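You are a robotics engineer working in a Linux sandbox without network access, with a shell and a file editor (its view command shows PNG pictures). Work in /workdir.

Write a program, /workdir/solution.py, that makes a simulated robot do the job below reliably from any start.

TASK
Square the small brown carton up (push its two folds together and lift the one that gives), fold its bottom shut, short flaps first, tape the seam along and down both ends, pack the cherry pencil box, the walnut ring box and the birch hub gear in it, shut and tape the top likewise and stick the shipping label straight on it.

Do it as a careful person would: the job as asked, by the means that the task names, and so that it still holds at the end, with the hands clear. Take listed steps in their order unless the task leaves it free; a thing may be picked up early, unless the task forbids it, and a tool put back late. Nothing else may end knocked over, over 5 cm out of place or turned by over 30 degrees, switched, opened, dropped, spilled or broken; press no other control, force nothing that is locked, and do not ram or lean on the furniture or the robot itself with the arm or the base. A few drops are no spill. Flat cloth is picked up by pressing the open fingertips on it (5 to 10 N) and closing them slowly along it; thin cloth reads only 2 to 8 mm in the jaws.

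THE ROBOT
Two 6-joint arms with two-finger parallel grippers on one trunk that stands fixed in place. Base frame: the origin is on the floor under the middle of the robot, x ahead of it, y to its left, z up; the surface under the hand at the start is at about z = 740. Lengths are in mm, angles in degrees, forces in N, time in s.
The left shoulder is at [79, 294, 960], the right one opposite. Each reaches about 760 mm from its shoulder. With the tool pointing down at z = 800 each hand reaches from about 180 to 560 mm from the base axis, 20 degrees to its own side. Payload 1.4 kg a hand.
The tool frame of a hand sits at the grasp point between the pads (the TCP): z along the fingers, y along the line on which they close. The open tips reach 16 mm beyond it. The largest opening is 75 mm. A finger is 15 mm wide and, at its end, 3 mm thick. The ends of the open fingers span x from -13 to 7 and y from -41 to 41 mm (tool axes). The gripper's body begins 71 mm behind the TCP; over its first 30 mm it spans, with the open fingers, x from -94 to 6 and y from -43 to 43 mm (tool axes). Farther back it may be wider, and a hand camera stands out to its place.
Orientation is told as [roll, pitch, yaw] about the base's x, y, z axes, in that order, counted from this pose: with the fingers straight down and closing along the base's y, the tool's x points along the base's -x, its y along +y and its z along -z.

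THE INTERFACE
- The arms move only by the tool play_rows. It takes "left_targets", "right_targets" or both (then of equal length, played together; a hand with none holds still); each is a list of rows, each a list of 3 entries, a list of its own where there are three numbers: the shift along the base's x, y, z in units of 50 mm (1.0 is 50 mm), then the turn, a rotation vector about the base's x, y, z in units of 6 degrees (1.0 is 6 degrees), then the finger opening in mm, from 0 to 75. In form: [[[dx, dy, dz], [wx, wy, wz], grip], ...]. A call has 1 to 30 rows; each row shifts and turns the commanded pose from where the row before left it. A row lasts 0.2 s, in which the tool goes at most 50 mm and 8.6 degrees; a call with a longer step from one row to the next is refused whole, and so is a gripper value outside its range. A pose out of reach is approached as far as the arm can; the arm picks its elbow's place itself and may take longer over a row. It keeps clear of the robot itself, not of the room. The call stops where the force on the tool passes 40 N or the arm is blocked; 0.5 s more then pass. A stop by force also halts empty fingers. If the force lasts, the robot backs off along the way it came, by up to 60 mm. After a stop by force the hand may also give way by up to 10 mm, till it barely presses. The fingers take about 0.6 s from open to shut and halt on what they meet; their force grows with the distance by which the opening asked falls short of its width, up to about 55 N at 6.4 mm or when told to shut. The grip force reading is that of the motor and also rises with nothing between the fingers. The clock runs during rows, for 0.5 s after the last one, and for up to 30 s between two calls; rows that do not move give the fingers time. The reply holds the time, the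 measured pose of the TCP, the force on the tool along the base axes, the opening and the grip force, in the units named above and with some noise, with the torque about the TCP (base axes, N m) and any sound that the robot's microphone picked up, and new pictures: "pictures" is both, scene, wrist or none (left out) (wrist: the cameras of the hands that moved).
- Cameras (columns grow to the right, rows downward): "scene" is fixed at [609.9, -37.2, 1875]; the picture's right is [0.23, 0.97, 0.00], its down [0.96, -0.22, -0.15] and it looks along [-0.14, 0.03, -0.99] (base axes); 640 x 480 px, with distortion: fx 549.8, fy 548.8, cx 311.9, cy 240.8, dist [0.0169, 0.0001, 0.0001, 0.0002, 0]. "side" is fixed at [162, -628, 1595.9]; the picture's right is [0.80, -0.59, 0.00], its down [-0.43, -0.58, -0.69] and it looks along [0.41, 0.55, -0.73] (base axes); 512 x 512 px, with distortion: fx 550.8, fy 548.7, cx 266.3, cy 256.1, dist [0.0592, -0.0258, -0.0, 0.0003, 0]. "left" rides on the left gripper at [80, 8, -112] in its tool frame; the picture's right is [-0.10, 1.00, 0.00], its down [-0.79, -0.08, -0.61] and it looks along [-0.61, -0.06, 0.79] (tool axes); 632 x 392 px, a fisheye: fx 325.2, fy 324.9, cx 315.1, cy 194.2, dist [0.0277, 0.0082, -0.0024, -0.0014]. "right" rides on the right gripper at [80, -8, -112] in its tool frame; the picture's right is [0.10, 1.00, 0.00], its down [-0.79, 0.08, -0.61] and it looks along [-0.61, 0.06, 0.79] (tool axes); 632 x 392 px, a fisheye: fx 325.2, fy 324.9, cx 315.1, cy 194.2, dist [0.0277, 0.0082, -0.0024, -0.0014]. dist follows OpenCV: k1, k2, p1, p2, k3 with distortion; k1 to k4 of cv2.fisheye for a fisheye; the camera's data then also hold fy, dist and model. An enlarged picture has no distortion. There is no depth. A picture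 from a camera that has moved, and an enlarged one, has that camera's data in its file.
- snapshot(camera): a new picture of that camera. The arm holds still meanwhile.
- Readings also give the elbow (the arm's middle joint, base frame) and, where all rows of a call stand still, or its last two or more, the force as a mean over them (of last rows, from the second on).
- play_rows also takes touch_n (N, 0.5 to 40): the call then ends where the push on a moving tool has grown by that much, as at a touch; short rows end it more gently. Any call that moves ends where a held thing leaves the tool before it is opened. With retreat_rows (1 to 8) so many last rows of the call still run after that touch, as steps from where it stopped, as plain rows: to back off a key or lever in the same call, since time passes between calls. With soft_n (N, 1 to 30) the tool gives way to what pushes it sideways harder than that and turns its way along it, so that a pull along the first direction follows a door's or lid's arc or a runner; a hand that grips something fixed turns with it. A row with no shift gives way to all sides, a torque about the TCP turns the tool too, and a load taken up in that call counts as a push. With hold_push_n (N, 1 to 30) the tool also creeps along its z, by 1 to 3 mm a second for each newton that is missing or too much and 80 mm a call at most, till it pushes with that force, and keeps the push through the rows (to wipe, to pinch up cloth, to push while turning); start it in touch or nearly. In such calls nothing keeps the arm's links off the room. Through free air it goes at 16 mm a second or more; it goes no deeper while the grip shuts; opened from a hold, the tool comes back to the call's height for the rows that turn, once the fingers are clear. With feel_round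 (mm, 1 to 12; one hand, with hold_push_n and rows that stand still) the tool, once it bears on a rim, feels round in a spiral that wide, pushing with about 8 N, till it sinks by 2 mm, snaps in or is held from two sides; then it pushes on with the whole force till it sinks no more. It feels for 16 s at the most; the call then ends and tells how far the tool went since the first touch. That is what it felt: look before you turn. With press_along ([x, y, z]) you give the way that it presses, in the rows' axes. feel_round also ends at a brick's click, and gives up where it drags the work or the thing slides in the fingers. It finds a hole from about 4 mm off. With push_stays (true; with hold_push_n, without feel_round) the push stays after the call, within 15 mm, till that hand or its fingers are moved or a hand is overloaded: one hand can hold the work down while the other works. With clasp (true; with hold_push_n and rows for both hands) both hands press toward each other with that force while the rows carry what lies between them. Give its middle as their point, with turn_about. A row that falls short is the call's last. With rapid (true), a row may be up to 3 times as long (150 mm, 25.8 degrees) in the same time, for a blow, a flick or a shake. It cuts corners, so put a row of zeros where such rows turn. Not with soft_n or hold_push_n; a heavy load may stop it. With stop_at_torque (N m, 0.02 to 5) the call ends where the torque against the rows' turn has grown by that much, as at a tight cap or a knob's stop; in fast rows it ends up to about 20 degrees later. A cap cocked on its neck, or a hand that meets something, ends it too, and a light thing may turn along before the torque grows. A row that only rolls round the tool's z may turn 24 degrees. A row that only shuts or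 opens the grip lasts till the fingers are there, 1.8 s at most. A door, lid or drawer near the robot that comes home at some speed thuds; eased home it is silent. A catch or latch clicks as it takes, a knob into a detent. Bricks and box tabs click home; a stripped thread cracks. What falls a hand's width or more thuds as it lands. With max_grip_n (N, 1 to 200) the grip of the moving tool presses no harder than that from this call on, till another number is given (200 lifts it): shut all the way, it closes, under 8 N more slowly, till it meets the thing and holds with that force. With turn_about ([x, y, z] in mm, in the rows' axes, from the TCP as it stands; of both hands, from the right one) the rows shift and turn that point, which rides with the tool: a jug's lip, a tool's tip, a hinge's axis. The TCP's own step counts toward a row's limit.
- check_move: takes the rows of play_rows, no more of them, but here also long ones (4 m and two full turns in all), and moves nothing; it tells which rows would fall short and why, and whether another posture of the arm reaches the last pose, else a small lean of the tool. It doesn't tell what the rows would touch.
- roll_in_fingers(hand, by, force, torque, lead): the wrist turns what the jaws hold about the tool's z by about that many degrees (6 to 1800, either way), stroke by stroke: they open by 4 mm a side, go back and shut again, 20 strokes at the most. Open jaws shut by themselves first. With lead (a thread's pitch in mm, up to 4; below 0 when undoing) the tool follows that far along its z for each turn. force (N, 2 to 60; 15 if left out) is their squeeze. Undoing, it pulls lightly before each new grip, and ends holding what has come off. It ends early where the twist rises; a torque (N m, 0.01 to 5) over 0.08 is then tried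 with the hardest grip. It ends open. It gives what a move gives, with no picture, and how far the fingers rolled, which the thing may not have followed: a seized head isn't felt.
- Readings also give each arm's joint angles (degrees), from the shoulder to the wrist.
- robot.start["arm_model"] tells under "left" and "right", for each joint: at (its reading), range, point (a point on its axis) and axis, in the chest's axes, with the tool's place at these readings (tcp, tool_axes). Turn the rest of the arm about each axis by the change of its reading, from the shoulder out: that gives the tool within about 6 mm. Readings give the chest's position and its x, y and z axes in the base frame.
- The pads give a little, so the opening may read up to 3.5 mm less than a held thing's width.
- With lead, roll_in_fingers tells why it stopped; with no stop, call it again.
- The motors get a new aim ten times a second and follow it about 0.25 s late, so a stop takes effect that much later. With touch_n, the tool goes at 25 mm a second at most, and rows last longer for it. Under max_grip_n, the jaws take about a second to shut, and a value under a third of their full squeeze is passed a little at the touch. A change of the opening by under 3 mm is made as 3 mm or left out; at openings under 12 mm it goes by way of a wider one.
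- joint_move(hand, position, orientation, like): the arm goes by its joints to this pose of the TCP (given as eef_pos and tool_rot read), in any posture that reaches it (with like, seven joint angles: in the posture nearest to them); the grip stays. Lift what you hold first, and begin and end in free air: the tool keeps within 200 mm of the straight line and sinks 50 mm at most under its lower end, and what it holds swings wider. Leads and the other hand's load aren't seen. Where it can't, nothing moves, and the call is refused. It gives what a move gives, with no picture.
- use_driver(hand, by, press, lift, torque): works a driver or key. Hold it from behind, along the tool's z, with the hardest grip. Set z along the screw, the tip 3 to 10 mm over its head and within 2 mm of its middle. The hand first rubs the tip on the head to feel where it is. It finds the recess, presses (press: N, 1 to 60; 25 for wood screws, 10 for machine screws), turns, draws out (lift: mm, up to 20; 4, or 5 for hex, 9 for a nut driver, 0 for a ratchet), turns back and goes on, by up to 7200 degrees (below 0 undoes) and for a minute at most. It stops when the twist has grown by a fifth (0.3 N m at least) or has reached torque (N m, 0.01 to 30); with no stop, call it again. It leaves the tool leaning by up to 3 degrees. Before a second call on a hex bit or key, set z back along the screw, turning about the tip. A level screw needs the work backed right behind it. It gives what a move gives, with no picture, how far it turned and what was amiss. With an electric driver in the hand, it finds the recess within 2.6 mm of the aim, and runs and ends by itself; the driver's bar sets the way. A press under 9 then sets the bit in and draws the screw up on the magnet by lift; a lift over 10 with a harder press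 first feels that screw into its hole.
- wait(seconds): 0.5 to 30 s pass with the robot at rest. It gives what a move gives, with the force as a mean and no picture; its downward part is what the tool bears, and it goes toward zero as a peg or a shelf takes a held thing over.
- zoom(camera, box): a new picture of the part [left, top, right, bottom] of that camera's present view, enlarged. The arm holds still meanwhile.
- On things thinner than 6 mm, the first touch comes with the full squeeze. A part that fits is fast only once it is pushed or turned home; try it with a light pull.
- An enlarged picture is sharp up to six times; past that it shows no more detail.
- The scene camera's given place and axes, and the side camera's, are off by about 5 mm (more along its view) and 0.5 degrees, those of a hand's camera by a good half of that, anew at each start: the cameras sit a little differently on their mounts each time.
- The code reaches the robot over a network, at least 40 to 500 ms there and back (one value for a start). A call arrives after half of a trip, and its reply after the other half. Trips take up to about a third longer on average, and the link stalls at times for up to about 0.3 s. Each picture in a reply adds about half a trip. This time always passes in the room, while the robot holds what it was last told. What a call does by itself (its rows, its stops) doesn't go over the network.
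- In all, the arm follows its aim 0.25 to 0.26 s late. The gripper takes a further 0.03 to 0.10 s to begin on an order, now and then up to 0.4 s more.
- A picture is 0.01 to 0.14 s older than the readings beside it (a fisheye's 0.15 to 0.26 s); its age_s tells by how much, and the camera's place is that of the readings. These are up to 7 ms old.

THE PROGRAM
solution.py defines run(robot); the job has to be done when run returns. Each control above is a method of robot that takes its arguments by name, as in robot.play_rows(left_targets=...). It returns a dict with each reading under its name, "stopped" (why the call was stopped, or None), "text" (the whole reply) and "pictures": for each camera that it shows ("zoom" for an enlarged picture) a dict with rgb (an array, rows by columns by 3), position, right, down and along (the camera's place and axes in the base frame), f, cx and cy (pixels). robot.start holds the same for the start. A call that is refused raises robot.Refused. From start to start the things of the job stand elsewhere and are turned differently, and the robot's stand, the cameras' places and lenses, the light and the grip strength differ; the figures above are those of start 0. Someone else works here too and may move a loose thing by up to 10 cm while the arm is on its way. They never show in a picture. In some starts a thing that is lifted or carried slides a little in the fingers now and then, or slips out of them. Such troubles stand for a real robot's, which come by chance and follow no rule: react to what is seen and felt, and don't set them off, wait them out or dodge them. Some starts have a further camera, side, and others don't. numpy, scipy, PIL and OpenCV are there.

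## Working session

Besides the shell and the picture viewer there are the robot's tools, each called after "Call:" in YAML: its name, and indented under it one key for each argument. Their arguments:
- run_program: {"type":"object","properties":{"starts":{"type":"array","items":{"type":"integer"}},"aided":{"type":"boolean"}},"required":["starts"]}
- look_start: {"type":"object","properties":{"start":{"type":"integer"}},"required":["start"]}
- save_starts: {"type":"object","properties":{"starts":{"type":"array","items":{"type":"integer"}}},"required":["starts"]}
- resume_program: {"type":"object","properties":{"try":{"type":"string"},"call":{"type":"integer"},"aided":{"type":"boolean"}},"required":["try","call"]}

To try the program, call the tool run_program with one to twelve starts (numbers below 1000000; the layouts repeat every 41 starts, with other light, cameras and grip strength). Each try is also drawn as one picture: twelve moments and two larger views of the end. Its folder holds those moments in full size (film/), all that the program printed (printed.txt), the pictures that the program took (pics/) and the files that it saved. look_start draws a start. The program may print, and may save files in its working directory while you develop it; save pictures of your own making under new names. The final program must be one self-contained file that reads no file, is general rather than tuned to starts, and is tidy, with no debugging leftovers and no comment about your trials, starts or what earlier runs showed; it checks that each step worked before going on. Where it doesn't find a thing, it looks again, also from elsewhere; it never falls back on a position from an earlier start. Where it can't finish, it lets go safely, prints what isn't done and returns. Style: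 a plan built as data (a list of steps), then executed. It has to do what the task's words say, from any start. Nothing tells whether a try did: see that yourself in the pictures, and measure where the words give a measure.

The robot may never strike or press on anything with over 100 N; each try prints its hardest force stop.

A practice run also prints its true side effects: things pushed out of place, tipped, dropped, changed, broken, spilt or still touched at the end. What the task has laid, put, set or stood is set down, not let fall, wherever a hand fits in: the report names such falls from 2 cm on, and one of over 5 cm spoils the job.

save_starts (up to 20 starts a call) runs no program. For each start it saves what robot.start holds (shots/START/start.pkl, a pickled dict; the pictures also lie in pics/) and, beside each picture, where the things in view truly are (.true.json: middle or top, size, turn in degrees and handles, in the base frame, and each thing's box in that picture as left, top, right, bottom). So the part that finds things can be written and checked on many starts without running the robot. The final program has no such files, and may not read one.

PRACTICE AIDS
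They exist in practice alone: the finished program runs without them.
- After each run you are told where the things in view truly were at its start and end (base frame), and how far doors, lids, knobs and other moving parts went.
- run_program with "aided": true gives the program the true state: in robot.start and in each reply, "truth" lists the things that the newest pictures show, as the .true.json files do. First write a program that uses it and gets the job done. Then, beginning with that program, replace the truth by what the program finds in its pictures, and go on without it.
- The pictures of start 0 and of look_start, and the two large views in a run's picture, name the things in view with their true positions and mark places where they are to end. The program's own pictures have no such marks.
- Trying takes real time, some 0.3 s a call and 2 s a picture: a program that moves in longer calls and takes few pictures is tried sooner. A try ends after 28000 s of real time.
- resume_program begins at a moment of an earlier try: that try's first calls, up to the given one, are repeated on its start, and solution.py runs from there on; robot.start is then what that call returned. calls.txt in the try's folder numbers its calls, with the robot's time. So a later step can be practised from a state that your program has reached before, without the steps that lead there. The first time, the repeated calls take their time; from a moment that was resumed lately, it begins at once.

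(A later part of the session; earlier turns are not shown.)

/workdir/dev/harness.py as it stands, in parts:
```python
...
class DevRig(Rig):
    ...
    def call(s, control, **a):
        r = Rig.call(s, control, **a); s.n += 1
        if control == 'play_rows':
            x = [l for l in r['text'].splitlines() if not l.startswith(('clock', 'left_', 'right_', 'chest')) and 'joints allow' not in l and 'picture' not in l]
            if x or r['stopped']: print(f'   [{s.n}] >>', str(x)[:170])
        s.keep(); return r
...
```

Call:
run_program:
  starts: [22,1,7,9,18,36]
  aided: true

```text
start 22: the program ran to its end; ended at 450 s after 250 calls; force stops 0; side effects: none; picture: runs/081_start22/film.png
truly, at the start (base frame, mm): small brown carton middle [445.0, 52.0, 742.0], turned -90.0 degrees; cherry pencil box middle [417.0, 385.0, 757.0], turned -13.0 degrees; small brown carton inside top [400.0, 52.0, 818.0], turned -90.0 degrees; walnut ring box middle [461.0, 268.0, 760.0], turned 17.0 degrees; birch hub gear middle [591.0, 228.0, 754.0], turned -50.0 degrees; shipping label middle [590.0, -333.0, 815.0], turned -90.0 degrees; small brown carton back bottom flap middle [356.0, -98.0, 751.0], turned to 0.0 degrees (shut 90.0, open 0.0); small brown carton right bottom flap middle [360.0, -133.0, 744.0], turned to -0.0 degrees (shut 90.0, open 0.0); small brown carton front bottom flap middle [356.0, 52.0, 742.0], turned to 0.0 degrees (shut 90.0, open 0.0); small brown carton back wall middle [445.0, -98.0, 751.0], turned to 178.0 degrees (shut 90.0, open 0.0); small brown carton left bottom flap middle [360.0, 87.0, 748.0], turned to 0.0 degrees (shut 90.0, open 0.0); small brown carton right wall middle [445.0, -133.0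, 744.0], turned to 2.0 degrees (shut 90.0, open 0.0); small brown carton left wall middle [445.0, 87.0, 748.0], turned to 2.0 degrees (shut 90.0, open 0.0); small brown carton back top flap middle [534.0, -98.0, 751.0], turned to 0.0 degrees (shut 90.0, open 0.0); small brown carton right top flap middle [530.0, -133.0, 744.0], turned to -0.0 degrees (shut 90.0, open 0.0); small brown carton front top flap middle [534.0, 52.0, 742.0], turned to 0.0 degrees (shut 90.0, open 0.0)
truly, at the end (base frame, mm): small brown carton middle [400.0, -110.0, 866.0], turned -38.0 degrees; cherry pencil box middle [417.0, 385.0, 757.0], turned -13.0 degrees; small brown carton inside top [447.0, -49.0, 911.0], turned -38.0 degrees; walnut ring box middle [407.0, 278.0, 760.0], turned 0.0 degrees; birch hub gear middle [591.0, 228.0, 754.0], turned -50.0 degrees; shipping label middle [590.0, -333.0, 815.0], turned -90.0 degrees; small brown carton front bottom flap middle [400.0, -109.0, 955.0], turned to 1.5 degrees (shut 90.0, open 0.0); red tape gun middle [425.0, -464.0, 769.0], turned 34.0 degrees; small brown carton right bottom flap middle [503.0, -94.0, 918.0], turned to 83.0 degrees (shut 90.0, open 0.0); small brown carton right wall middle [534.0, -116.0, 866.0], turned to 91.4 degrees (shut 90.0, open 0.0); small brown carton left wall middle [357.0, 20.0, 866.0], turned to 91.4 degrees (shut 90.0, open 0.0); small brown carton left bottom flap middle [388.0, -2.0, 915.0], turned to 87.3 degrees (shut 90.0, open 0.0); small brown carton front top flap middle [400.0, -110.0, 778.0], turned to 0.8 degrees (shut 90.0, open 0.0); small brown carton back bottom flap middle [478.0, -3.0, 949.0], turned to 33.7 degrees (shut 90.0, open 0.0); small brown carton back wall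 middle [491.0, 14.0, 866.0], turned to 88.6 degrees (shut 90.0, open 0.0); label feeder middle [616.0, -333.0, 777.0], turned -90.0 degrees
truly, parts that move: small brown carton back bottom flap turns from 90 (shut) to 0 (open) degrees: 0 at the start, -16.4 to 62.3 on the way, 33.7 at the end; small brown carton right bottom flap turns from 90 (shut) to 0 (open) degrees: -0 at the start, -5.6 to 103.9 on the way, 83 at the end; small brown carton front bottom flap turns from 90 (shut) to 0 (open) degrees: 0 at the start, -6.8 to 9.1 on the way, 1.5 at the end; small brown carton back wall turns from 90 (shut) to 0 (open) degrees: 178 at the start, 45 to 178 on the way, 88.6 at the end; small brown carton left bottom flap turns from 90 (shut) to 0 (open) degrees: 0 at the start, -6.1 to 162.6 on the way, 87.3 at the end; small brown carton right wall turns from 90 (shut) to 0 (open) degrees: 2 at the start, 2 to 135 on the way, 91.4 at the end; small brown carton left wall turns from 90 (shut) to 0 (open) degrees: 2 at the start, 2 to 135 on the way, 91.4 at the end; small brown carton back top flap turns from 90 (shut) to 0 (open) degrees: 0 at the start, -1.1 to 4.1 on the way, -0.4 at the end

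start 1: the program ran to its end; ended at 355 s after 209 calls; force stops 0; side effects: none; picture: runs/081_start1/film.png
truly, at the start (base frame, mm): small brown carton middle [315.0, 75.0, 742.0], turned -96.0 degrees; cherry pencil box middle [337.0, 422.0, 757.0], turned -174.0 degrees; small brown carton inside top [271.0, 80.0, 818.0], turned -96.0 degrees; walnut ring box middle [312.0, 278.0, 760.0], turned -54.0 degrees; birch hub gear middle [462.0, 230.0, 754.0], turned -117.0 degrees; shipping label middle [529.0, -356.0, 815.0], turned -70.0 degrees; small brown carton back wall middle [300.0, -74.0, 751.0], turned to 178.0 degrees (shut 90.0, open 0.0); small brown carton back bottom flap middle [211.0, -65.0, 751.0], turned to 0.0 degrees (shut 90.0, open 0.0); small brown carton right wall middle [296.0, -109.0, 744.0], turned to 2.0 degrees (shut 90.0, open 0.0); small brown carton right bottom flap middle [212.0, -100.0, 744.0], turned to -0.0 degrees (shut 90.0, open 0.0); small brown carton back top flap middle [388.0, -83.0, 751.0], turned to 0.0 degrees (shut 90.0, open 0.0); small brown carton right top flap middle [381.0, -118.0, 744.0], turned to -0.0 degrees (shut 90.0, open 0.0); small brown carton front bottom flap middle [227.0, 84.0, 742.0], turned to 0.0 degrees (shut 90.0, open 0.0); small brown carton left wall middle [319.0, 110.0, 748.0], turned to 2.0 degrees (shut 90.0, open 0.0); small brown carton left bottom flap middle [234.0, 119.0, 748.0], turned to 0.0 degrees (shut 90.0, open 0.0); small brown carton front top flap middle [403.0, 66.0, 742.0], turned to 0.0 degrees (shut 90.0, open 0.0)
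truly, at the end (base frame, mm): small brown carton middle [403.0, 78.0, 742.0], turned -89.0 degrees; cherry pencil box middle [337.0, 422.0, 757.0], turned -174.0 degrees; small brown carton inside top [359.0, 77.0, 818.0], turned -89.0 degrees; walnut ring box middle [312.0, 278.0, 760.0], turned -54.0 degrees; birch hub gear middle [420.0, 318.0, 754.0], turned -120.0 degrees; shipping label middle [529.0, -356.0, 815.0], turned -70.0 degrees; red tape gun middle [339.0, -449.0, 769.0], turned 10.0 degrees; label feeder middle [553.0, -347.0, 777.0], turned -70.0 degrees; small brown carton left bottom flap middle [317.0, 122.0, 783.0], turned to 0.0 degrees (shut 90.0, open 0.0); small brown carton left wall middle [402.0, 124.0, 783.0], turned to 30.4 degrees (shut 90.0, open 0.0); small brown carton right bottom flap middle [322.0, -100.0, 780.0], turned to 0.1 degrees (shut 90.0, open 0.0); small brown carton back bottom flap middle [317.0, -53.0, 822.0], turned to 0.0 degrees (shut 90.0, open 0.0); small brown carton right wall middle [407.0, -98.0, 780.0], turned to 30.4 degrees (shut 90.0, open 0.0); small brown carton back wall middle [406.0, -51.0, 822.0], turned to 149.6 degrees (shut 90.0, open 0.0); small brown carton left top flap middle [487.0, 126.0, 783.0], turned to 1.4 degrees (shut 90.0, open 0.0); small brown carton right top flap middle [492.0, -96.0, 780.0], turned to 0.0 degrees (shut 90.0, open 0.0)
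truly, parts that move: small brown carton back wall turns from 90 (shut) to 0 (open) degrees: 178 at the start, 92.8 to 178 on the way, 149.6 at the end; small brown carton back bottom flap turns from 90 (shut) to 0 (open) degrees: 0 at the start, 0 to 0 on the way, 0 at the end; small brown carton right wall turns from 90 (shut) to 0 (open) degrees: 2 at the start, 2 to 87.2 on the way, 30.4 at the end; small brown carton right bottom flap turns from 90 (shut) to 0 (open) degrees: -0 at the start, -0 to 0.1 on the way, 0.1 at the end; small brown carton back top flap turns from 90 (shut) to 0 (open) degrees: 0 at the start, 0 to 0 on the way, 0 at the end; small brown carton right top flap turns from 90 (shut) to 0 (open) degrees: -0 at the start, -0 to -0 on the way, 0 at the end; small brown carton front bottom flap turns from 90 (shut) to 0 (open) degrees: 0 at the start, 0 to 0.1 on the way, 0.1 at the end; small brown carton left wall turns from 90 (shut) to 0 (open) degrees: 2 at the start, 2 to 87.2 on the way, 30.4 at the end

start 7: the program ran to its end; ended at 606 s after 367 calls; force stops 0; side effects: none; picture: runs/081_start7/film.png
truly, at the start (base frame, mm): small brown carton middle [365.0, 12.0, 742.0], turned 25.0 degrees; cherry pencil box middle [290.0, 245.0, 757.0], turned -68.0 degrees; small brown carton inside top [384.0, -28.0, 818.0], turned 25.0 degrees; walnut ring box middle [412.0, 417.0, 760.0], turned 66.0 degrees; birch hub gear middle [614.0, 164.0, 754.0], turned -164.0 degrees; shipping label middle [526.0, -303.0, 815.0], turned -100.0 degrees; small brown carton left bottom flap middle [369.0, -80.0, 748.0], turned to 0.0 degrees (shut 90.0, open 0.0); small brown carton left wall middle [333.0,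 -2.0, 748.0], turned to 2.0 degrees (shut 90.0, open 0.0); small brown carton front bottom flap middle [402.0, -68.0, 742.0], turned to 0.0 degrees (shut 90.0, open 0.0); small brown carton front top flap middle [328.0, 93.0, 742.0], turned to 0.0 degrees (shut 90.0, open 0.0); small brown carton back top flap middle [464.0, 156.0, 751.0], turned to 0.0 degrees (shut 90.0, open 0.0); small brown carton left top flap middle [297.0, 75.0, 748.0], turned to 0.0 degrees (shut 90.0, open 0.0); small brown carton back wall middle [501.0, 75.0, 751.0], turned to 178.0 degrees (shut 90.0, open 0.0); small brown carton back bottom flap middle [538.0, -5.0, 751.0], turned to 0.0 degrees (shut 90.0, open 0.0); small brown carton right bottom flap middle [568.0, 13.0, 744.0], turned to -0.0 degrees (shut 90.0, open 0.0); label feeder middle [551.0, -308.0, 777.0], turned -100.0 degrees
truly, at the end (base frame, mm): small brown carton middle [373.0, -114.0, 866.0], turned -43.0 degrees; cherry pencil box middle [425.0, 317.0, 757.0], turned 0.0 degrees; small brown carton inside top [425.0, -57.0, 911.0], turned -43.0 degrees; walnut ring box middle [412.0, 417.0, 760.0], turned 66.0 degrees; birch hub gear middle [526.0, 417.0, 754.0], turned -179.0 degrees; shipping label middle [526.0, -303.0, 815.0], turned -100.0 degrees; small brown carton front bottom flap middle [372.0, -114.0, 955.0], turned to -1.4 degrees (shut 90.0, open 0.0); small brown carton right bottom flap middle [487.0, -113.0, 934.0], turned to 57.5 degrees (shut 90.0, open 0.0); red tape gun middle [395.0, -491.0, 769.0], turned 26.0 degrees; small brown carton right wall middle [510.0, -135.0, 866.0], turned to 87.4 degrees (shut 90.0, open 0.0); small brown carton left bottom flap middle [373.0, -10.0,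 913.0], turned to 91.0 degrees (shut 90.0, open 0.0); small brown carton front top flap middle [373.0, -114.0, 778.0], turned to -0.3 degrees (shut 90.0, open 0.0); label feeder middle [551.0, -308.0, 777.0], turned -100.0 degrees; small brown carton back bottom flap middle [486.0, -1.0, 955.0], turned to -8.8 degrees (shut 90.0, open 0.0); small brown carton left wall middle [346.0, 17.0, 866.0], turned to 87.4 degrees (shut 90.0, open 0.0); small brown carton right top flap middle [509.0, -135.0, 782.0], turned to 0.6 degrees (shut 90.0, open 0.0)
truly, parts that move: small brown carton left bottom flap turns from 90 (shut) to 0 (open) degrees: 0 at the start, -6.2 to 148.6 on the way, 91 at the end; small brown carton left wall turns from 90 (shut) to 0 (open) degrees: 2 at the start, 2 to 135 on the way, 87.4 at the end; small brown carton front bottom flap turns from 90 (shut) to 0 (open) degrees: 0 at the start, -1.8 to 12.2 on the way, -1.4 at the end; small brown carton front top flap turns from 90 (shut) to 0 (open) degrees: 0 at the start, -4.8 to 2.3 on the way, -0.3 at the end; small brown carton back top flap turns from 90 (shut) to 0 (open) degrees: 0 at the start, -0.9 to 2.9 on the way, 1.1 at the end; small brown carton left top flap turns from 90 (shut) to 0 (open) degrees: 0 at the start, -1.4 to 0.5 on the way, -1.3 at the end; small brown carton back wall turns from 90 (shut) to 0 (open) degrees: 178 at the start, 45 to 178 on the way, 92.6 at the end; small brown carton back bottom flap turns from 90 (shut) to 0 (open) degrees: 0 at the start, -18.1 to 0.6 on the way, -8.8 at the end

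start 9: the program ran to its end; ended at 337 s after 218 calls; force stops 0; side effects: none; picture: runs/081_start9/film.png
truly, at the start (base frame, mm): small brown carton middle [366.0, -151.0, 742.0], turned -107.0 degrees; cherry pencil box middle [346.0, 322.0, 757.0], turned -127.0 degrees; small brown carton inside top [323.0, -139.0, 818.0], turned -107.0 degrees; walnut ring box middle [285.0, 51.0, 760.0], turned 59.0 degrees; birch hub gear middle [540.0, -79.0, 754.0], turned 153.0 degrees; shipping label middle [538.0, -456.0, 815.0], turned -122.0 degrees; small brown carton back wall middle [323.0, -295.0, 751.0], turned to 178.0 degrees (shut 90.0, open 0.0); small brown carton left wall middle [376.0, -118.0, 748.0], turned to 2.0 degrees (shut 90.0, open 0.0); small brown carton back bottom flap middle [238.0, -270.0, 751.0], turned to 0.0 degrees (shut 90.0, open 0.0); small brown carton front bottom flap middle [281.0, -126.0, 742.0], turned to 0.0 degrees (shut 90.0, open 0.0); small brown carton right wall middle [313.0, -329.0, 744.0], turned to 2.0 degrees (shut 90.0, open 0.0); small brown carton left bottom flap middle [295.0, -93.0, 748.0], turned to 0.0 degrees (shut 90.0, open 0.0); small brown carton back top flap middle [408.0, -320.0, 751.0], turned to 0.0 degrees (shut 90.0, open 0.0); small brown carton front top flap middle [451.0, -177.0, 742.0], turned to 0.0 degrees (shut 90.0, open 0.0); small brown carton right bottom flap middle [232.0, -304.0, 744.0], turned to -0.0 degrees (shut 90.0, open 0.0); small brown carton left top flap middle [457.0, -142.0, 748.0], turned to 0.0 degrees (shut 90.0, open 0.0)
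truly, at the end (base frame, mm): small brown carton middle [366.0, -151.0, 742.0], turned -107.0 degrees; cherry pencil box middle [346.0, 322.0, 757.0], turned -127.0 degrees; small brown carton inside top [323.0, -139.0, 818.0], turned -107.0 degrees; walnut ring box middle [459.0, 299.0, 760.0], turned -180.0 degrees; birch hub gear middle [540.0, -79.0, 754.0], turned 153.0 degrees; shipping label middle [538.0, -456.0, 815.0], turned -122.0 degrees; small brown carton back wall middle [323.0, -295.0, 751.0], turned to 178.0 degrees (shut 90.0, open 0.0); small brown carton right wall middle [313.0, -329.0, 744.0], turned to 2.0 degrees (shut 90.0, open 0.0); small brown carton back top flap middle [408.0, -320.0, 751.0], turned to 0.0 degrees (shut 90.0, open 0.0); small brown carton right top flap middle [395.0, -353.0, 744.0], turned to -0.0 degrees (shut 90.0, open 0.0); small brown carton back bottom flap middle [238.0, -270.0, 751.0], turned to 0.0 degrees (shut 90.0, open 0.0); small brown carton right bottom flap middle [232.0, -304.0, 744.0], turned to -0.0 degrees (shut 90.0, open 0.0); red tape gun middle [342.0, -525.0, 769.0], turned -4.0 degrees; small brown carton front top flap middle [451.0, -177.0, 742.0], turned to 0.0 degrees (shut 90.0, open 0.0); label feeder middle [560.0, -469.0, 777.0], turned -122.0 degrees; small brown carton left wall middle [376.0, -118.0, 748.0], turned to 2.0 degrees (shut 90.0, open 0.0)
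truly, parts that move: small brown carton back wall turns from 90 (shut) to 0 (open) degrees: 178 at the start, 178 to 178 on the way, 178 at the end; small brown carton left wall turns from 90 (shut) to 0 (open) degrees: 2 at the start, 2 to 2 on the way, 2 at the end; small brown carton back bottom flap turns from 90 (shut) to 0 (open) degrees: 0 at the start, 0 to 0 on the way, 0 at the end; small brown carton front bottom flap turns from 90 (shut) to 0 (open) degrees: 0 at the start, 0 to 0 on the way, 0 at the end; small brown carton right wall turns from 90 (shut) to 0 (open) degrees: 2 at the start, 2 to 2 on the way, 2 at the end; small brown carton left bottom flap turns from 90 (shut) to 0 (open) degrees: 0 at the start, 0 to 0 on the way, 0 at the end; small brown carton back top flap turns from 90 (shut) to 0 (open) degrees: 0 at the start, 0 to 0 on the way, 0 at the end; small brown carton front top flap turns from 90 (shut) to 0 (open) degrees: 0 at the start, 0 to 0 on the way, 0 at the end

start 18: the program ran to its end; ended at 635 s after 325 calls; force stops 0; side effects: none; picture: runs/081_start18/film.png
truly, at the start (base frame, mm): small brown carton middle [461.0, 125.0, 742.0], turned -55.0 degrees; cherry pencil box middle [523.0, 449.0, 757.0], turned -53.0 degrees; small brown carton inside top [424.0, 99.0, 818.0], turned -55.0 degrees; walnut ring box middle [588.0, 313.0, 760.0], turned 156.0 degrees; birch hub gear middle [643.0, 196.0, 754.0], turned 112.0 degrees; shipping label middle [596.0, -261.0, 815.0], turned -78.0 degrees; small brown carton left wall middle [441.0, 153.0, 748.0], turned to 2.0 degrees (shut 90.0, open 0.0); small brown carton front bottom flap middle [388.0, 73.0, 742.0], turned to 0.0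 degrees (shut 90.0, open 0.0); small brown carton left bottom flap middle [371.0, 104.0, 748.0], turned to 0.0 degrees (shut 90.0, open 0.0); small brown carton left top flap middle [510.0, 202.0, 748.0], turned to 0.0 degrees (shut 90.0, open 0.0); small brown carton back bottom flap middle [475.0, -49.0, 751.0], turned to 0.0 degrees (shut 90.0, open 0.0); small brown carton front top flap middle [533.0, 176.0, 742.0], turned to 0.0 degrees (shut 90.0, open 0.0); small brown carton right bottom flap middle [498.0, -76.0, 744.0], turned to -0.0 degrees (shut 90.0, open 0.0); small brown carton back wall middle [547.0, 2.0, 751.0], turned to 178.0 degrees (shut 90.0, open 0.0); small brown carton right wall middle [568.0, -27.0, 744.0], turned to 2.0 degrees (shut 90.0, open 0.0); small brown carton back top flap middle [620.0, 53.0, 751.0], turned to 0.0 degrees (shut 90.0, open 0.0)
truly, at the end (base frame, mm): small brown carton middle [462.0, 119.0, 742.0], turned -96.0 degrees; cherry pencil box middle [523.0, 449.0, 757.0], turned -53.0 degrees; small brown carton inside top [417.0, 123.0, 818.0], turned -96.0 degrees; walnut ring box middle [588.0, 313.0, 760.0], turned 156.0 degrees; birch hub gear middle [643.0, 196.0, 754.0], turned 112.0 degrees; shipping label middle [596.0, -261.0, 815.0], turned -78.0 degrees; red tape gun middle [487.0, -419.0, 769.0], turned 6.0 degrees; label feeder middle [621.0, -255.0, 777.0], turned -78.0 degrees; small brown carton right bottom flap middle [359.0, -57.0, 744.0], turned to 0.0 degrees (shut 90.0, open 0.0); small brown carton left bottom flap middle [380.0, 162.0, 748.0], turned to 0.1 degrees (shut 90.0, open 0.0); small brown carton right wall middle [443.0, -65.0, 744.0], turned to 2.0 degrees (shut 90.0,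 open 0.0); small brown carton back bottom flap middle [358.0, -22.0, 751.0], turned to 0.4 degrees (shut 90.0, open 0.0); small brown carton left wall middle [465.0, 154.0, 748.0], turned to 2.0 degrees (shut 90.0, open 0.0); small brown carton front bottom flap middle [373.0, 128.0, 742.0], turned to 0.0 degrees (shut 90.0, open 0.0); small brown carton back wall middle [447.0, -30.0, 751.0], turned to 178.0 degrees (shut 90.0, open 0.0)
truly, parts that move: small brown carton left wall turns from 90 (shut) to 0 (open) degrees: 2 at the start, 2 to 6.2 on the way, 2 at the end; small brown carton front bottom flap turns from 90 (shut) to 0 (open) degrees: 0 at the start, 0 to 0.1 on the way, 0 at the end; small brown carton left bottom flap turns from 90 (shut) to 0 (open) degrees: 0 at the start, 0 to 0.1 on the way, 0.1 at the end; small brown carton left top flap turns from 90 (shut) to 0 (open) degrees: 0 at the start, 0 to 0.1 on the way, 0.1 at the end; small brown carton back bottom flap turns from 90 (shut) to 0 (open) degrees: 0 at the start, 0 to 0.5 on the way, 0.4 at the end; small brown carton front top flap turns from 90 (shut) to 0 (open) degrees: 0 at the start, 0 to 0.1 on the way, 0 at the end; small brown carton right bottom flap turns from 90 (shut) to 0 (open) degrees: -0 at the start, -0.1 to 0.1 on the way, 0 at the end; small brown carton back wall turns from 90 (shut) to 0 (open) degrees: 178 at the start, 173.8 to 178 on the way, 178 at the end

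start 36: the program ran to its end; ended at 500 s after 295 calls; force stops 0; side effects: none; picture: runs/081_start36/film.png
truly, at the start (base frame, mm): small brown carton middle [430.0, -96.0, 742.0], turned -81.0 degrees; cherry pencil box middle [645.0, 235.0, 757.0], turned -148.0 degrees; small brown carton inside top [386.0, -103.0, 818.0], turned -81.0 degrees; walnut ring box middle [501.0, 92.0, 760.0], turned -78.0 degrees; birch hub gear middle [361.0, 263.0, 754.0], turned -3.0 degrees; shipping label middle [698.0, -463.0, 815.0], turned -70.0 degrees; small brown carton back bottom flap middle [366.0, -258.0, 751.0], turned to 0.0 degrees (shut 90.0, open 0.0); small brown carton front bottom flap middle [343.0, -109.0, 742.0], turned to 0.0 degrees (shut 90.0, open 0.0); small brown carton left bottom flap middle [341.0, -74.0, 748.0], turned to 0.0 degrees (shut 90.0, open 0.0); small brown carton back wall middle [453.0, -244.0, 751.0], turned to 178.0 degrees (shut 90.0, open 0.0); small brown carton right bottom flap middle [375.0, -292.0, 744.0], turned to -0.0 degrees (shut 90.0, open 0.0); small brown carton left wall middle [425.0, -61.0, 748.0], turned to 2.0 degrees (shut 90.0, open 0.0); small brown carton right wall middle [459.0, -279.0, 744.0], turned to 2.0 degrees (shut 90.0, open 0.0); small brown carton back top flap middle [541.0, -230.0, 751.0], turned to 0.0 degrees (shut 90.0, open 0.0); small brown carton front top flap middle [518.0, -82.0, 742.0], turned to 0.0 degrees (shut 90.0, open 0.0); small brown carton left top flap middle [509.0, -48.0, 748.0], turned to 0.0 degrees (shut 90.0, open 0.0)
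truly, at the end (base frame, mm): small brown carton middle [355.0, 92.0, 866.0], turned -14.0 degrees; cherry pencil box middle [423.0, 340.0, 757.0], turned 150.0 degrees; small brown carton inside top [374.0, 166.0, 911.0], turned -14.0 degrees; walnut ring box middle [481.0, 421.0, 760.0], turned -89.0 degrees; birch hub gear middle [367.0, 282.0, 754.0], turned -2.0 degrees; shipping label middle [698.0, -463.0, 815.0], turned -70.0 degrees; small brown carton back bottom flap middle [386.0, 226.0, 952.0], turned to 24.5 degrees (shut 90.0, open 0.0); small brown carton left bottom flap middle [301.0, 186.0, 915.0], turned to 87.7 degrees (shut 90.0, open 0.0); small brown carton back wall middle [390.0, 242.0, 866.0], turned to 88.8 degrees (shut 90.0, open 0.0); small brown carton left wall middle [264.0, 194.0, 866.0], turned to 91.2 degrees (shut 90.0, open 0.0); small brown carton right bottom flap middle [444.0, 148.0, 920.0], turned to 80.5 degrees (shut 90.0, open 0.0); small brown carton front bottom flap middle [355.0, 91.0, 955.0], turned to -0.7 degrees (shut 90.0, open 0.0); small brown carton back top flap middle [389.0, 241.0, 778.0], turned to 1.1 degrees (shut 90.0, open 0.0); small brown carton right wall middle [481.0, 139.0, 866.0], turned to 91.2 degrees (shut 90.0, open 0.0); small brown carton left top flap middle [263.0, 195.0, 782.0], turned to -1.1 degrees (shut 90.0, open 0.0); small brown carton right top flap middle [480.0, 139.0, 782.0], turned to 1.0 degrees (shut 90.0, open 0.0)
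truly, parts that move: small brown carton back bottom flap turns from 90 (shut) to 0 (open) degrees: 0 at the start, -16.4 to 60.7 on the way, 24.5 at the end; small brown carton front bottom flap turns from 90 (shut) to 0 (open) degrees: 0 at the start, -9.5 to 14.7 on the way, -0.7 at the end; small brown carton left bottom flap turns from 90 (shut) to 0 (open) degrees: 0 at the start, -6.1 to 165.3 on the way, 87.7 at the end; small brown carton back wall turns from 90 (shut) to 0 (open) degrees: 178 at the start, 45 to 178 on the way, 88.8 at the end; small brown carton right bottom flap turns from 90 (shut) to 0 (open) degrees: -0 at the start, -5.6 to 99.7 on the way, 80.5 at the end; small brown carton left wall turns from 90 (shut) to 0 (open) degrees: 2 at the start, 2 to 135 on the way, 91.2 at the end; small brown carton right wall turns from 90 (shut) to 0 (open) degrees: 2 at the start, 2 to 135 on the way, 91.2 at the end; small brown carton back top flap turns from 90 (shut) to 0 (open) degrees: 0 at the start, -1.2 to 2.8 on the way, 1.1 at the end
```

```bash
cd /workdir; cat > dev/sum.sh <<'E'
#!/bin/bash
# per start: faults and where it ended
cd /workdir; n=${1:-$(ls -d runs/* | sort | tail -1 | sed 's/runs.//; s/_.*//')}
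for d in $(ls -d runs/${n}_* | sort -t t -k3 -n); do echo "## $d"; grep -E "^(==|Could|The |Trace|.*Error|   \[[0-9]+\] >>)" $d/log.txt | awk '/^== \[/{last=$0; next} {if(last!="")print last; last=""; print} END{if(last!="")print last}' | cut -c1-${2:-200}; done
E
chmod +x dev/sum.sh; dev/sum.sh
```

```text
## runs/081_start1
== [173] 6 stand it bottom up t=None
   [179] >> ["left hand out of reach, approached as far as the arm can: row 2 (row 2: the arm would meet the robot's body; short by 12.0 mm and 0.0 degrees)"]
Could not stand it bottom up: the move was cut short: out of reach.
   [183] >> ["left hand out of reach, approached as far as the arm can: row 1 (row 1: the arm would meet the robot's body; short by 19.0 mm and 2.0 degrees)"]
The left hand is not clear: the move was cut short: out of reach.
   [192] >> ["left hand out of reach, approached as far as the arm can: row 1 (row 1: the arm would meet the robot's body; short by 3.0 mm and 1.0 degrees)"]
Could not stand it bottom up: the move was cut short: out of reach.
   [204] >> ["left hand out of reach, approached as far as the arm can: row 2 (row 2: the arm would meet the robot's body; short by 12.0 mm and 0.0 degrees)"]
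Could not stand it bottom up: the move was cut short: out of reach.
   [208] >> ["left hand out of reach, approached as far as the arm can: row 1 (row 1: the arm would meet the robot's body; short by 21.0 mm and 1.0 degrees)"]
The left hand is not clear: the move was cut short: out of reach.
== GAVE UP
## runs/081_start7
== [349] 11 fold the bottom's short flaps in t=571.5
   [359] >> ['left hand out of reach, approached as far as the arm can: row 9 (row 9: the arm would meet the other arm; short by 7.0 mm and 2.0 degrees)']
Could not fold the bottom's short flaps in: the move was cut short: out of reach.
   [362] >> ['right hand out of reach, approached as far as the arm can: row 1 (row 1: the arm would meet the other arm; short by 28.0 mm and 2.0 degrees)']
The right hand is not clear: the move was cut short: out of reach.
== GAVE UP
## runs/081_start9
== [43] 4 move the goods out of the way t=92.5
Could not move the goods out of the way: the hub gear could not be taken.
Could not move the goods out of the way: the hub gear could not be taken.
Could not move the goods out of the way: the hub gear could not be taken.
== GAVE UP
## runs/081_start18
== [43] 5 open the flat carton t=102.5
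Could not open the flat carton: the flat carton does not follow the fingers.
   [208] >> ['stops so far: 1', 'stopped in row 4 (right hand): the arm was blocked (hand on something outside); the commanded pose is now the measured one']
Could not open the flat carton: the move was cut short: stopped in row 4 (right hand): the arm was blocked (hand on something outside); the commanded pose is now the measured one.
   [209] >> ['stops so far: 1']
   [210] >> ['stops so far: 1']
   [211] >> ['stops so far: 1']
   [212] >> ['stops so far: 1']
   [213] >> ['stops so far: 1']
   [214] >> ['stops so far: 1']
   [215] >> ['stops so far: 1']
   [216] >> ['stops so far: 1']
   [219] >> ['stops so far: 1']
   [220] >> ['stops so far: 1']
   [221] >> ['stops so far: 1']
   [222] >> ['stops so far: 1']
   [223] >> ['stops so far: 1']
   [224] >> ['stops so far: 1']
   [225] >> ['stops so far: 1']
   [226] >> ['stops so far: 1']
   [227] >> ['stops so far: 1']
   [232] >> ['stops so far: 1']
   [233] >> ['stops so far: 1']
   [234] >> ['stops so far: 1']
   [235] >> ['stops so far: 1']
   [236] >> ['stops so far: 1']
   [237] >> ['stops so far: 1']
   [238] >> ['stops so far: 1']
   [239] >> ['stops so far: 1']
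   [240] >> ['stops so far: 1']
   [245] >> ['stops so far: 1']
   [246] >> ['stops so far: 1']
   [247] >> ['stops so far: 1']
   [248] >> ['stops so far: 1']
   [249] >> ['stops so far: 1']
   [250] >> ['stops so far: 1']
   [251] >> ['stops so far: 1']
   [252] >> ['stops so far: 1']
   [253] >> ['stops so far: 1']
   [258] >> ['stops so far: 1']
   [259] >> ['stops so far: 1']
   [260] >> ['stops so far: 1']
   [261] >> ['stops so far: 1']
   [262] >> ['stops so far: 1']
   [263] >> ['stops so far: 1']
   [264] >> ['stops so far: 1']
   [265] >> ['stops so far: 1']
   [266] >> ['stops so far: 1']
   [271] >> ['stops so far: 1']
   [272] >> ['stops so far: 1']
   [273] >> ['stops so far: 1']
   [274] >> ['stops so far: 1']
   [275] >> ['stops so far: 1']
   [276] >> ['stops so far: 1']
   [277] >> ['stops so far: 1']
   [278] >> ['stops so far: 1']
   [279] >> ['stops so far: 1']
   [284] >> ['stops so far: 1']
   [285] >> ['stops so far: 1']
   [286] >> ['stops so far: 1']
   [287] >> ['stops so far: 1']
   [288] >> ['stops so far: 1']
   [289] >> ['stops so far: 1']
   [290] >> ['stops so far: 1']
   [291] >> ['stops so far: 1']
   [292] >> ['stops so far: 1']
   [297] >> ['stops so far: 1']
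   [298] >> ['stops so far: 1']
   [299] >> ['stops so far: 1']
   [300] >> ['stops so far: 1']
   [301] >> ['stops so far: 1']
   [302] >> ['stops so far: 1']
   [303] >> ['stops so far: 1']
   [304] >> ['stops so far: 1']
   [305] >> ['stops so far: 1']
   [310] >> ['stops so far: 1']
   [311] >> ['stops so far: 1']
   [312] >> ['stops so far: 1']
   [313] >> ['stops so far: 1']
   [314] >> ['stops so far: 1']
   [315] >> ['stops so far: 1']
   [316] >> ['stops so far: 1']
   [317] >> ['stops so far: 1']
   [318] >> ['stops so far: 1']
Could not open the flat carton: the flat carton does not follow the fingers.
   [323] >> ['stops so far: 1']
   [324] >> ['stops so far: 1']
   [325] >> ['stops so far: 1']
== GAVE UP
## runs/081_start22
== [70] 5 open the flat carton t=136.3
Could not open the flat carton: the carton stayed flat.
== [222] 12 fold the bottom's near long flap over them t=403.3
Could not fold the bottom's near long flap over them: the near flap does not give.
== GAVE UP
## runs/081_start36
== [282] 15 tape up the right end and along the bottom's seam t=475.3
Could not tape up the right end and along the bottom's seam: the right arm cannot reach there.
== GAVE UP
```

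```bash
cd /workdir; sed -i "s/and 'joints allow' not in l/and 'joints allow' not in l and 'stops so far' not in l/" dev/harness.py; sed -i 's/| awk/| grep -v "\\[.stops so far: [0-9]*.\\]" | awk/' dev/sum.sh; grep -v "stops so far: 1'\]" runs/081_start18/log.txt | cut -c1-200 | sed -n 1,62p
```

```text
== [0] 0 find the table t=0.0
== [6] 1 find the things on it t=None
[23] carton True [502.8  59.4 124.9] d=[-1.  -1.9 -0.7] cnt=[[91, 68], [103, 66]] |s|=1.3 true [461.0, 125.0, 742.0] -55.0
[24] tape gun True [ 483.4 -422.5    6.4] d=[-10.4  -3.7   0.7] cnt=[[51, 46], [31, 30]] |s|=1.1 true [487.0, -419.0, 769.0] 6.0
[25] label True [ 593.8 -264.7   11.5] d=[-6.2  0.9 -0.2] cnt=[[44, 44], [66, 66]] |s|=1.3 true [596.0, -261.0, 815.0] -78.0
[26] pencil box True [524.3 445.1 126.3] d=[6.5 0.7 0.7] cnt=[[40, 40], [46, 46]] |s|=1.0 true [523.0, 449.0, 757.0] -53.0
[27] ring box True [588.5 309.8  65.7] d=[-0.3 -1.5  0. ] cnt=[[22, 22], [60, 60]] |s|=0.4 true [588.0, 313.0, 760.0] 156.0
[28] hub gear True [643.5 192.1  -8.9] d=[ -0.3   0.9 -14.5] cnt=[[2, 1], [57, 53]] |s|=0.0 true [643.0, 196.0, 754.0] 112.0
== [28] 2 choose the places of work t=None
== [28] 3 study the flat carton t=None
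[43] fit True [501.7  61.5 -55.1   2.    0.    0.    0.    0. ] d=[-1.   2.1 -0.1  0. ] cnt=[[237, 199], [159, 141], [184, 169], [188, 173], [84, 84]] |s|=3.6 err [-2.1 -2.  -0.5] -0.1 tips [-4.   2.7
    C [461.0, 125.0, 742.0] yaw -55.0 tilt 0 fbf=0 lbf=0 ftf=0 ltf=0 lw=2
== [43] 4 move the goods out of the way t=102.5
== [43] 5 open the flat carton t=102.5
[47] pressed t=114.5
    l p=[453.5 205.8 751. ] e=[-2.7 -0.6  4. ] er=[ 0.   0.7 -0.3] F=[ 0.  -0.3 11.2] w=0.0 q=[ 13  41 100  25  90   0]
    r p=[547.  -82.5 755.5] e=[-0.2  1.   8.5] er=[ 0.  -0.   0.1] F=[-4.1 -0.8 16.1] w=0.0 q=[24 51 87 14 90  0]
[48] slid t=119.0
    l p=[474.7 198.4 750.8] e=[-5.8 13.4  3.8] er=[2.3 1.4 1.2] F=[-4.1  3.6 11. ] w=0.0 q=[15 44 96 23 90  0]
    r p=[422.9 -97.  757.1] e=[33.4  8.  10.1] er=[ 2.5 -6.6 -1.3] F=[5.9 0.6 4.9] w=0.0 q=[ 31  37 108  26  90   0]
[56] fit True [452.5  36.4 -86.    2.    0.    0.    0.    0. ] d=[17.5 -3.6  4.   0. ] cnt=[[239, 204], [52, 50], [40, 40]] |s|=1.4 err [-2.8 -1.8 -0.5] 0.0 tips [ 0.4 -0.1  1. ] [0.7 0.  0.7]
    C [450.0, 113.0, 742.0] yaw -86.0 tilt 0 bbf=0 fbf=0 lbf=0 rbf=-0 ltf=0 lw=2 rw=2
[60] pressed t=142.0
    l p=[444.9 180.9 752.6] e=[-2.5 -0.5  5.6] er=[ 0.3  0.6 -0.2] F=[-0.8  0.7 12. ] w=0.0 q=[ 17  41 101  25  90   0]
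    r p=[ 455.8 -109.5  754.2] e=[-1.8 -0.9  7.2] er=[-0.3  0.3 -0. ] F=[-2.1  0.2 17.9] w=0.0 q=[ 26  42 100  21  90   0]
[61] slid t=144.1
    l p=[444.9 183.1 752.1] e=[ 4.8 -1.9  5.1] er=[-0.3 -0.8 -0.1] F=[ 4.4 -1.8  6.8] w=0.0 q=[ 17  41 102  26  90   0]
    r p=[ 452.2 -105.7  757.2] e=[22.3 -0.7 10.2] er=[ 0.7 -4.2 -1. ] F=[ 6.1 -1.5  7.2] w=0.0 q=[ 28  40 103  22  90   0]
[69] fit True [449.7  36.8 -87.4   2.    0.    0.    0.    0. ] d=[14.7 -3.2  2.6  0. ] cnt=[[239, 204], [50, 46], [37, 37]] |s|=1.4 err [-2.7 -1.3 -0.5] -0.4 tips [0.5 1.  0.7] [0.4 0.8 0.5]
    C [449.0, 113.0, 742.0] yaw -87.0 tilt 0 bbf=0 fbf=0 lbf=0 rbf=0 ltf=0 lw=2 rw=2
[73] pressed t=166.7
    l p=[444.5 181.3 753.4] e=[-1.9 -0.5  6.4] er=[ 0.2  0.6 -0.3] F=[-0.4  1.3 12.7] w=0.0 q=[ 17  41 101  25  90   0]
    r p=[ 451.6 -109.2  753.5] e=[-1.4 -1.   6.5] er=[-0.4  0.3 -0.1] F=[-1.8 -0.1 16.1] w=0.0 q=[ 26  41 101  21  90   0]
[74] slid t=168.7
    l p=[444.7 183.3 752. ] e=[ 6.4 -1.7  5. ] er=[-0.2 -1.  -0.1] F=[ 3.1 -1.8  6.1] w=0.0 q=[ 17  41 102  26  90   0]
    r p=[ 449.6 -106.3  757.4] e=[17.9 -1.3 10.4] er=[ 0.8 -3.  -1.1] F=[ 6.7 -0.6  7.8] w=0.0 q=[ 28  40 103  22  90   0]
[82] fit True [448.9  37.4 -89.2   2.    0.    0.    0.    0. ] d=[13.9 -2.6  0.8  0. ] cnt=[[239, 204], [52, 48], [39, 39]] |s|=0.9 err [-2.2 -1.6 -0.5] -0.2 tips [0.3 0.9 0.5] [ 0.  -0.4 -0.1]
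    C [450.0, 114.0, 742.0] yaw -89.0 tilt 0 bbf=0 fbf=0 lbf=0 rbf=0 ltf=0 lw=2 rw=2
[86] pressed t=190.8
    l p=[445.4 182.  753. ] e=[-2.4 -0.5  6. ] er=[ 0.2  0.6 -0.2] F=[ 0.4  0.6 13.2] w=0.0 q=[ 17  42 100  25  90   0]
    r p=[ 448.7 -108.1  753.8] e=[-1.2 -0.5  6.8] er=[-0.1  0.3  0.1] F=[-2.1 -0.6 18.5] w=0.0 q=[ 26  41 101  21  90   0]
[87] slid t=192.8
    l p=[444.6 182.1 752.2] e=[ 8.5 -2.9  5.2] er=[-0.3 -1.4 -0.1] F=[ 5.7 -2.2  6.1] w=0.0 q=[ 17  41 102  26  90   0]
    r p=[ 446.7 -105.   757.1] e=[12.7 -0.  10.1] er=[ 0.4 -2.5 -0.8] F=[ 4.7 -0.3  7.6] w=0.0 q=[ 28  40 103  22  90   0]
[95] fit True [448.7  36.8 -91.4   2.    0.    0.    0.    0. ] d=[13.7 -3.2 -1.4  0. ] cnt=[[238, 203], [48, 48], [42, 42]] |s|=0.8 err [-2.4 -1.3 -0.5] -0.4 tips [0.2 0.8 0.4] [0.2 0.1 0.1]
    C [453.0, 113.0, 742.0] yaw -91.0 tilt 0 bbf=0 fbf=0 lbf=0 rbf=0 ltf=0 lw=2 rw=2
[99] pressed t=215.6
    l p=[447.8 182.6 752.8] e=[-2.8  0.8  5.8] er=[ 0.4  0.7 -0.2] F=[ 0.   0.5 12.7] w=0.0 q=[ 17  42 100  25  90   0]
    r p=[ 443.8 -108.   753.9] e=[-3.1  0.2  6.9] er=[-0.3  0.5  0.1] F=[-1.5 -0.6 17.4] w=0.0 q=[ 26  41 102  21  90   0]
[100] slid t=217.6
    l p=[446.3 182.4 752.1] e=[13.1 -2.6  5.1] er=[-0.7 -2.1  0.1] F=[5.4 0.1 5.8] w=0.0 q=[ 17  41 102  27  90   0]
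    r p=[ 443.5 -107.6  756.8] e=[ 6.7 -2.6  9.8] er=[ 0.4 -0.8 -0.7] F=[ 5.1 -0.2  9.2] w=0.0 q=[ 27  40 103  22  90   0]
[108] fit True [448.2  38.8 -92.    2.    0.    0.    0.    0. ] d=[13.2 -1.2 -2.   0. ] cnt=[[238, 203], [51, 48], [44, 44]] |s|=0.3 err [-2.3 -1.2 -0.5] 0.0 tips [ 0.  -0.2  0.1] [0.1 0.  0.1]
    C [453.0, 115.0, 742.0] yaw -92.0 tilt 0 bbf=0 fbf=0 lbf=0 rbf=0 ltf=0 lw=2 rw=2
[112] pressed t=241.0
    l p=[448.9 182.9 753.7] e=[-1.8 -0.9  6.7] er=[ 0.2  0.5 -0.2] F=[ 0.1  0.5 12.6] w=0.0 q=[ 17  42 100  25  90   0]
    r p=[ 442.9 -105.2  753.4] e=[-2.8  1.   6.4] er=[-0.2  0.5  0.1] F=[-2.1 -0.6 18.4] w=0.0 q=[ 27  41 102  21  90   0]
[113] slid t=243.0
    l p=[446.8 182.9 752.1] e=[14.3 -2.1  5.1] er=[-0.8 -2.4  0.3] F=[ 5.7 -2.1  4.5] w=0.0 q=[ 17  41 102  27  90   0]
    r p=[ 441.6 -102.   756.8] e=[4.1 3.  9.8] er=[ 0.5 -0.8  0. ] F=[ 3.1  1.5 10.3] w=0.0 q=[ 27  40 103  22  90   0]
[121] fit True [447.3  39.1 -91.4   2.    0.    0.    0.    0. ] d=[12.3 -0.9 -1.4  0. ] cnt=[[238, 203], [49, 46], [40, 40]] |s|=1.0 err [-2.9 -2.  -0.5] -0.4 tips [0.3 0.7 0.4] [0.2 0.6 0.2]
    C [452.0, 116.0, 742.0] yaw -91.0 tilt 0 bbf=0 fbf=0 lbf=0 rbf=0 ltf=0 lw=2 rw=2
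```

```bash
cd /workdir; cut -c1-200 runs/081_start9/log.txt | sed -n 8,50p
```

```text
[28] hub gear True [536.7 -80.6  33.2] d=[-1.8 -3.2  9.6] cnt=[[1, 0], [62, 58]] |s|=0.1 true [540.0, -79.0, 754.0] 153.0
== [28] 2 choose the places of work t=None
== [28] 3 study the flat carton t=None
[43] fit True [ 340.1 -223.5 -106.7    2.     0.     0.     0.     0. ] d=[-2.5  0.9 -0.3  0. ] cnt=[[234, 188], [145, 128], [121, 113], [136, 115], [130, 130]] |s|=3.5 err [-4.4 -0.7 -0.5] 0.3 tips [
    C [366.0, -151.0, 742.0] yaw -107.0 tilt 0 bbf=0 fbf=0 rbf=-0 btf=0 ftf=0 rtf=-0 bw=178 lw=2 rw=2
== [43] 4 move the goods out of the way t=92.5
[47] ring box True [287.8  42.6 239.3] d=[ 4.  -6.3  0.2] cnt=[[0, 0], [48, 48]] |s|=0.5 true [285.0, 51.0, 760.0] 59.0
[51] ring box True [287.5  43.9 239.3] d=[-0.3  1.3  0. ] cnt=[[0, 0], [62, 62]] |s|=0.3 true [285.0, 51.0, 760.0] 59.0
[54] grip t=114.8
    l p=[287.7  40.7 760.2] e=[ 1.4 -1.2  0.8] er=[ 0.  -0.3  0.1] F=[1.7 0.4 3.6] w=51.1 q=[ 45  28 120  27  71 -74]
[65] hub gear False [536.7 -80.6 363.2] d=[0. 0. 0.] cnt=[[2, 0], [7, 4]] |s|=0.2 true [540.0, -79.0, 754.0] 153.0
[69] hub gear True [535.3 -79.9 363.2] d=[-1.4  0.7 -0. ] cnt=[[0, 0], [67, 61]] |s|=0.1 true [540.0, -79.0, 754.0] 153.0
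[73] hub gear False [535.3 -79.9 363.2] d=[0. 0. 0.] cnt=[[0, 0], [10, 7]] |s|=0.0 true [540.0, -79.0, 754.0] 153.0
[77] hub gear True [535.2 -79.8 363.1] d=[-0.1  0.  -0.1] cnt=[[0, 0], [67, 63]] |s|=0.0 true [540.0, -79.0, 754.0] 153.0
[81] hub gear False [535.2 -79.8 363.1] d=[0. 0. 0.] cnt=[[0, 0], [11, 8]] |s|=0.0 true [540.0, -79.0, 754.0] 153.0
[85] hub gear True [535.2 -79.9 363.2] d=[ 0. -0.  0.] cnt=[[0, 0], [67, 61]] |s|=0.0 true [540.0, -79.0, 754.0] 153.0
[89] hub gear False [535.2 -79.9 363.2] d=[0. 0. 0.] cnt=[[0, 0], [11, 8]] |s|=0.1 true [540.0, -79.0, 754.0] 153.0
[93] hub gear True [535.2 -79.9 363.1] d=[ 0. -0. -0.] cnt=[[0, 0], [67, 62]] |s|=0.0 true [540.0, -79.0, 754.0] 153.0
[97] hub gear False [535.2 -79.9 363.1] d=[0. 0. 0.] cnt=[[0, 0], [9, 6]] |s|=0.0 true [540.0, -79.0, 754.0] 153.0
[101] hub gear True [535.2 -79.9 363.4] d=[-0.   0.   0.2] cnt=[[0, 0], [67, 63]] |s|=0.0 true [540.0, -79.0, 754.0] 153.0
[105] hub gear False [535.2 -79.9 363.4] d=[0. 0. 0.] cnt=[[0, 0], [10, 7]] |s|=0.1 true [540.0, -79.0, 754.0] 153.0
[109] hub gear True [535.3 -79.9 363.4] d=[ 0. -0.  0.] cnt=[[0, 0], [67, 62]] |s|=0.0 true [540.0, -79.0, 754.0] 153.0
Could not move the goods out of the way: the hub gear could not be taken.
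[114] fit True [ 340.2 -223.8 -106.6    1.3    0.     0.     0.     0. ] d=[ 0.1 -0.3  0.2 -0.7] cnt=[[228, 201]] |s|=0.3 err [-4.5 -0.9 -0.5] 0.4 tips [-0.  0.  0.] [-0.  0.  0.]
    C [366.0, -151.0, 742.0] yaw -107.0 tilt 0 bbf=0 fbf=0 rbf=-0 btf=0 ftf=0 rtf=-0 bw=178 rw=2
[118] hub gear False [535.3 -79.9 363.4] d=[0. 0. 0.] cnt=[[0, 0], [9, 6]] |s|=0.0 true [540.0, -79.0, 754.0] 153.0
[122] hub gear True [535.2 -79.9 363.3] d=[-0.   0.  -0.1] cnt=[[0, 0], [67, 61]] |s|=0.0 true [540.0, -79.0, 754.0] 153.0
[126] hub gear False [535.2 -79.9 363.3] d=[0. 0. 0.] cnt=[[0, 0], [10, 7]] |s|=0.0 true [540.0, -79.0, 754.0] 153.0
[130] hub gear True [535.3 -79.9 363.1] d=[ 0.  -0.  -0.2] cnt=[[0, 0], [67, 61]] |s|=0.0 true [540.0, -79.0, 754.0] 153.0
[134] hub gear False [535.3 -79.9 363.1] d=[0. 0. 0.] cnt=[[0, 0], [13, 9]] |s|=0.1 true [540.0, -79.0, 754.0] 153.0
[138] hub gear True [535.3 -79.9 363.1] d=[-0.  0. -0.] cnt=[[0, 0], [67, 62]] |s|=0.0 true [540.0, -79.0, 754.0] 153.0
[142] hub gear False [535.3 -79.9 363.1] d=[0. 0. 0.] cnt=[[0, 0], [10, 7]] |s|=0.0 true [540.0, -79.0, 754.0] 153.0
[146] hub gear True [535.2 -79.9 363.1] d=[-0. -0. -0.] cnt=[[0, 0], [67, 63]] |s|=0.0 true [540.0, -79.0, 754.0] 153.0
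[150] hub gear False [535.2 -79.9 363.1] d=[0. 0. 0.] cnt=[[0, 0], [11, 7]] |s|=0.1 true [540.0, -79.0, 754.0] 153.0
[154] hub gear True [535.4 -80.  363.4] d=[ 0.2 -0.1  0.3] cnt=[[0, 0], [48, 46]] |s|=0.0 true [540.0, -79.0, 754.0] 153.0
[158] hub gear False [535.4 -80.  363.4] d=[0. 0. 0.] cnt=[[0, 0], [12, 8]] |s|=0.1 true [540.0, -79.0, 754.0] 153.0
[162] hub gear True [535.2 -79.9 363.4] d=[-0.2  0.1 -0.1] cnt=[[0, 0], [67, 62]] |s|=0.0 true [540.0, -79.0, 754.0] 153.0
Could not move the goods out of the way: the hub gear could not be taken.
[167] fit True [ 340.2 -223.8 -106.6    1.3    0.     0.     0.     0. ] d=[ 0.  0.  0. -0.] cnt=[[228, 202]] |s|=0.2 err [-4.4 -0.9 -0.5] 0.4 tips [-0.  0.  0.] [-0.  0.  0.]
    C [366.0, -151.0, 742.0] yaw -107.0 tilt 0 bbf=0 rbf=-0 btf=0 ftf=0 rtf=-0 bw=178 lw=2 rw=2
[171] hub gear False [535.2 -79.9 363.4] d=[0. 0. 0.] cnt=[[0, 0], [8, 5]] |s|=0.1 true [540.0, -79.0, 754.0] 153.0
[175] hub gear True [535.2 -79.9 363.4] d=[-0.  0. -0.] cnt=[[0, 0], [67, 62]] |s|=0.0 true [540.0, -79.0, 754.0] 153.0
[179] hub gear False [535.2 -79.9 363.4] d=[0. 0. 0.] cnt=[[0, 0], [10, 7]] |s|=0.0 true [540.0, -79.0, 754.0] 153.0
```

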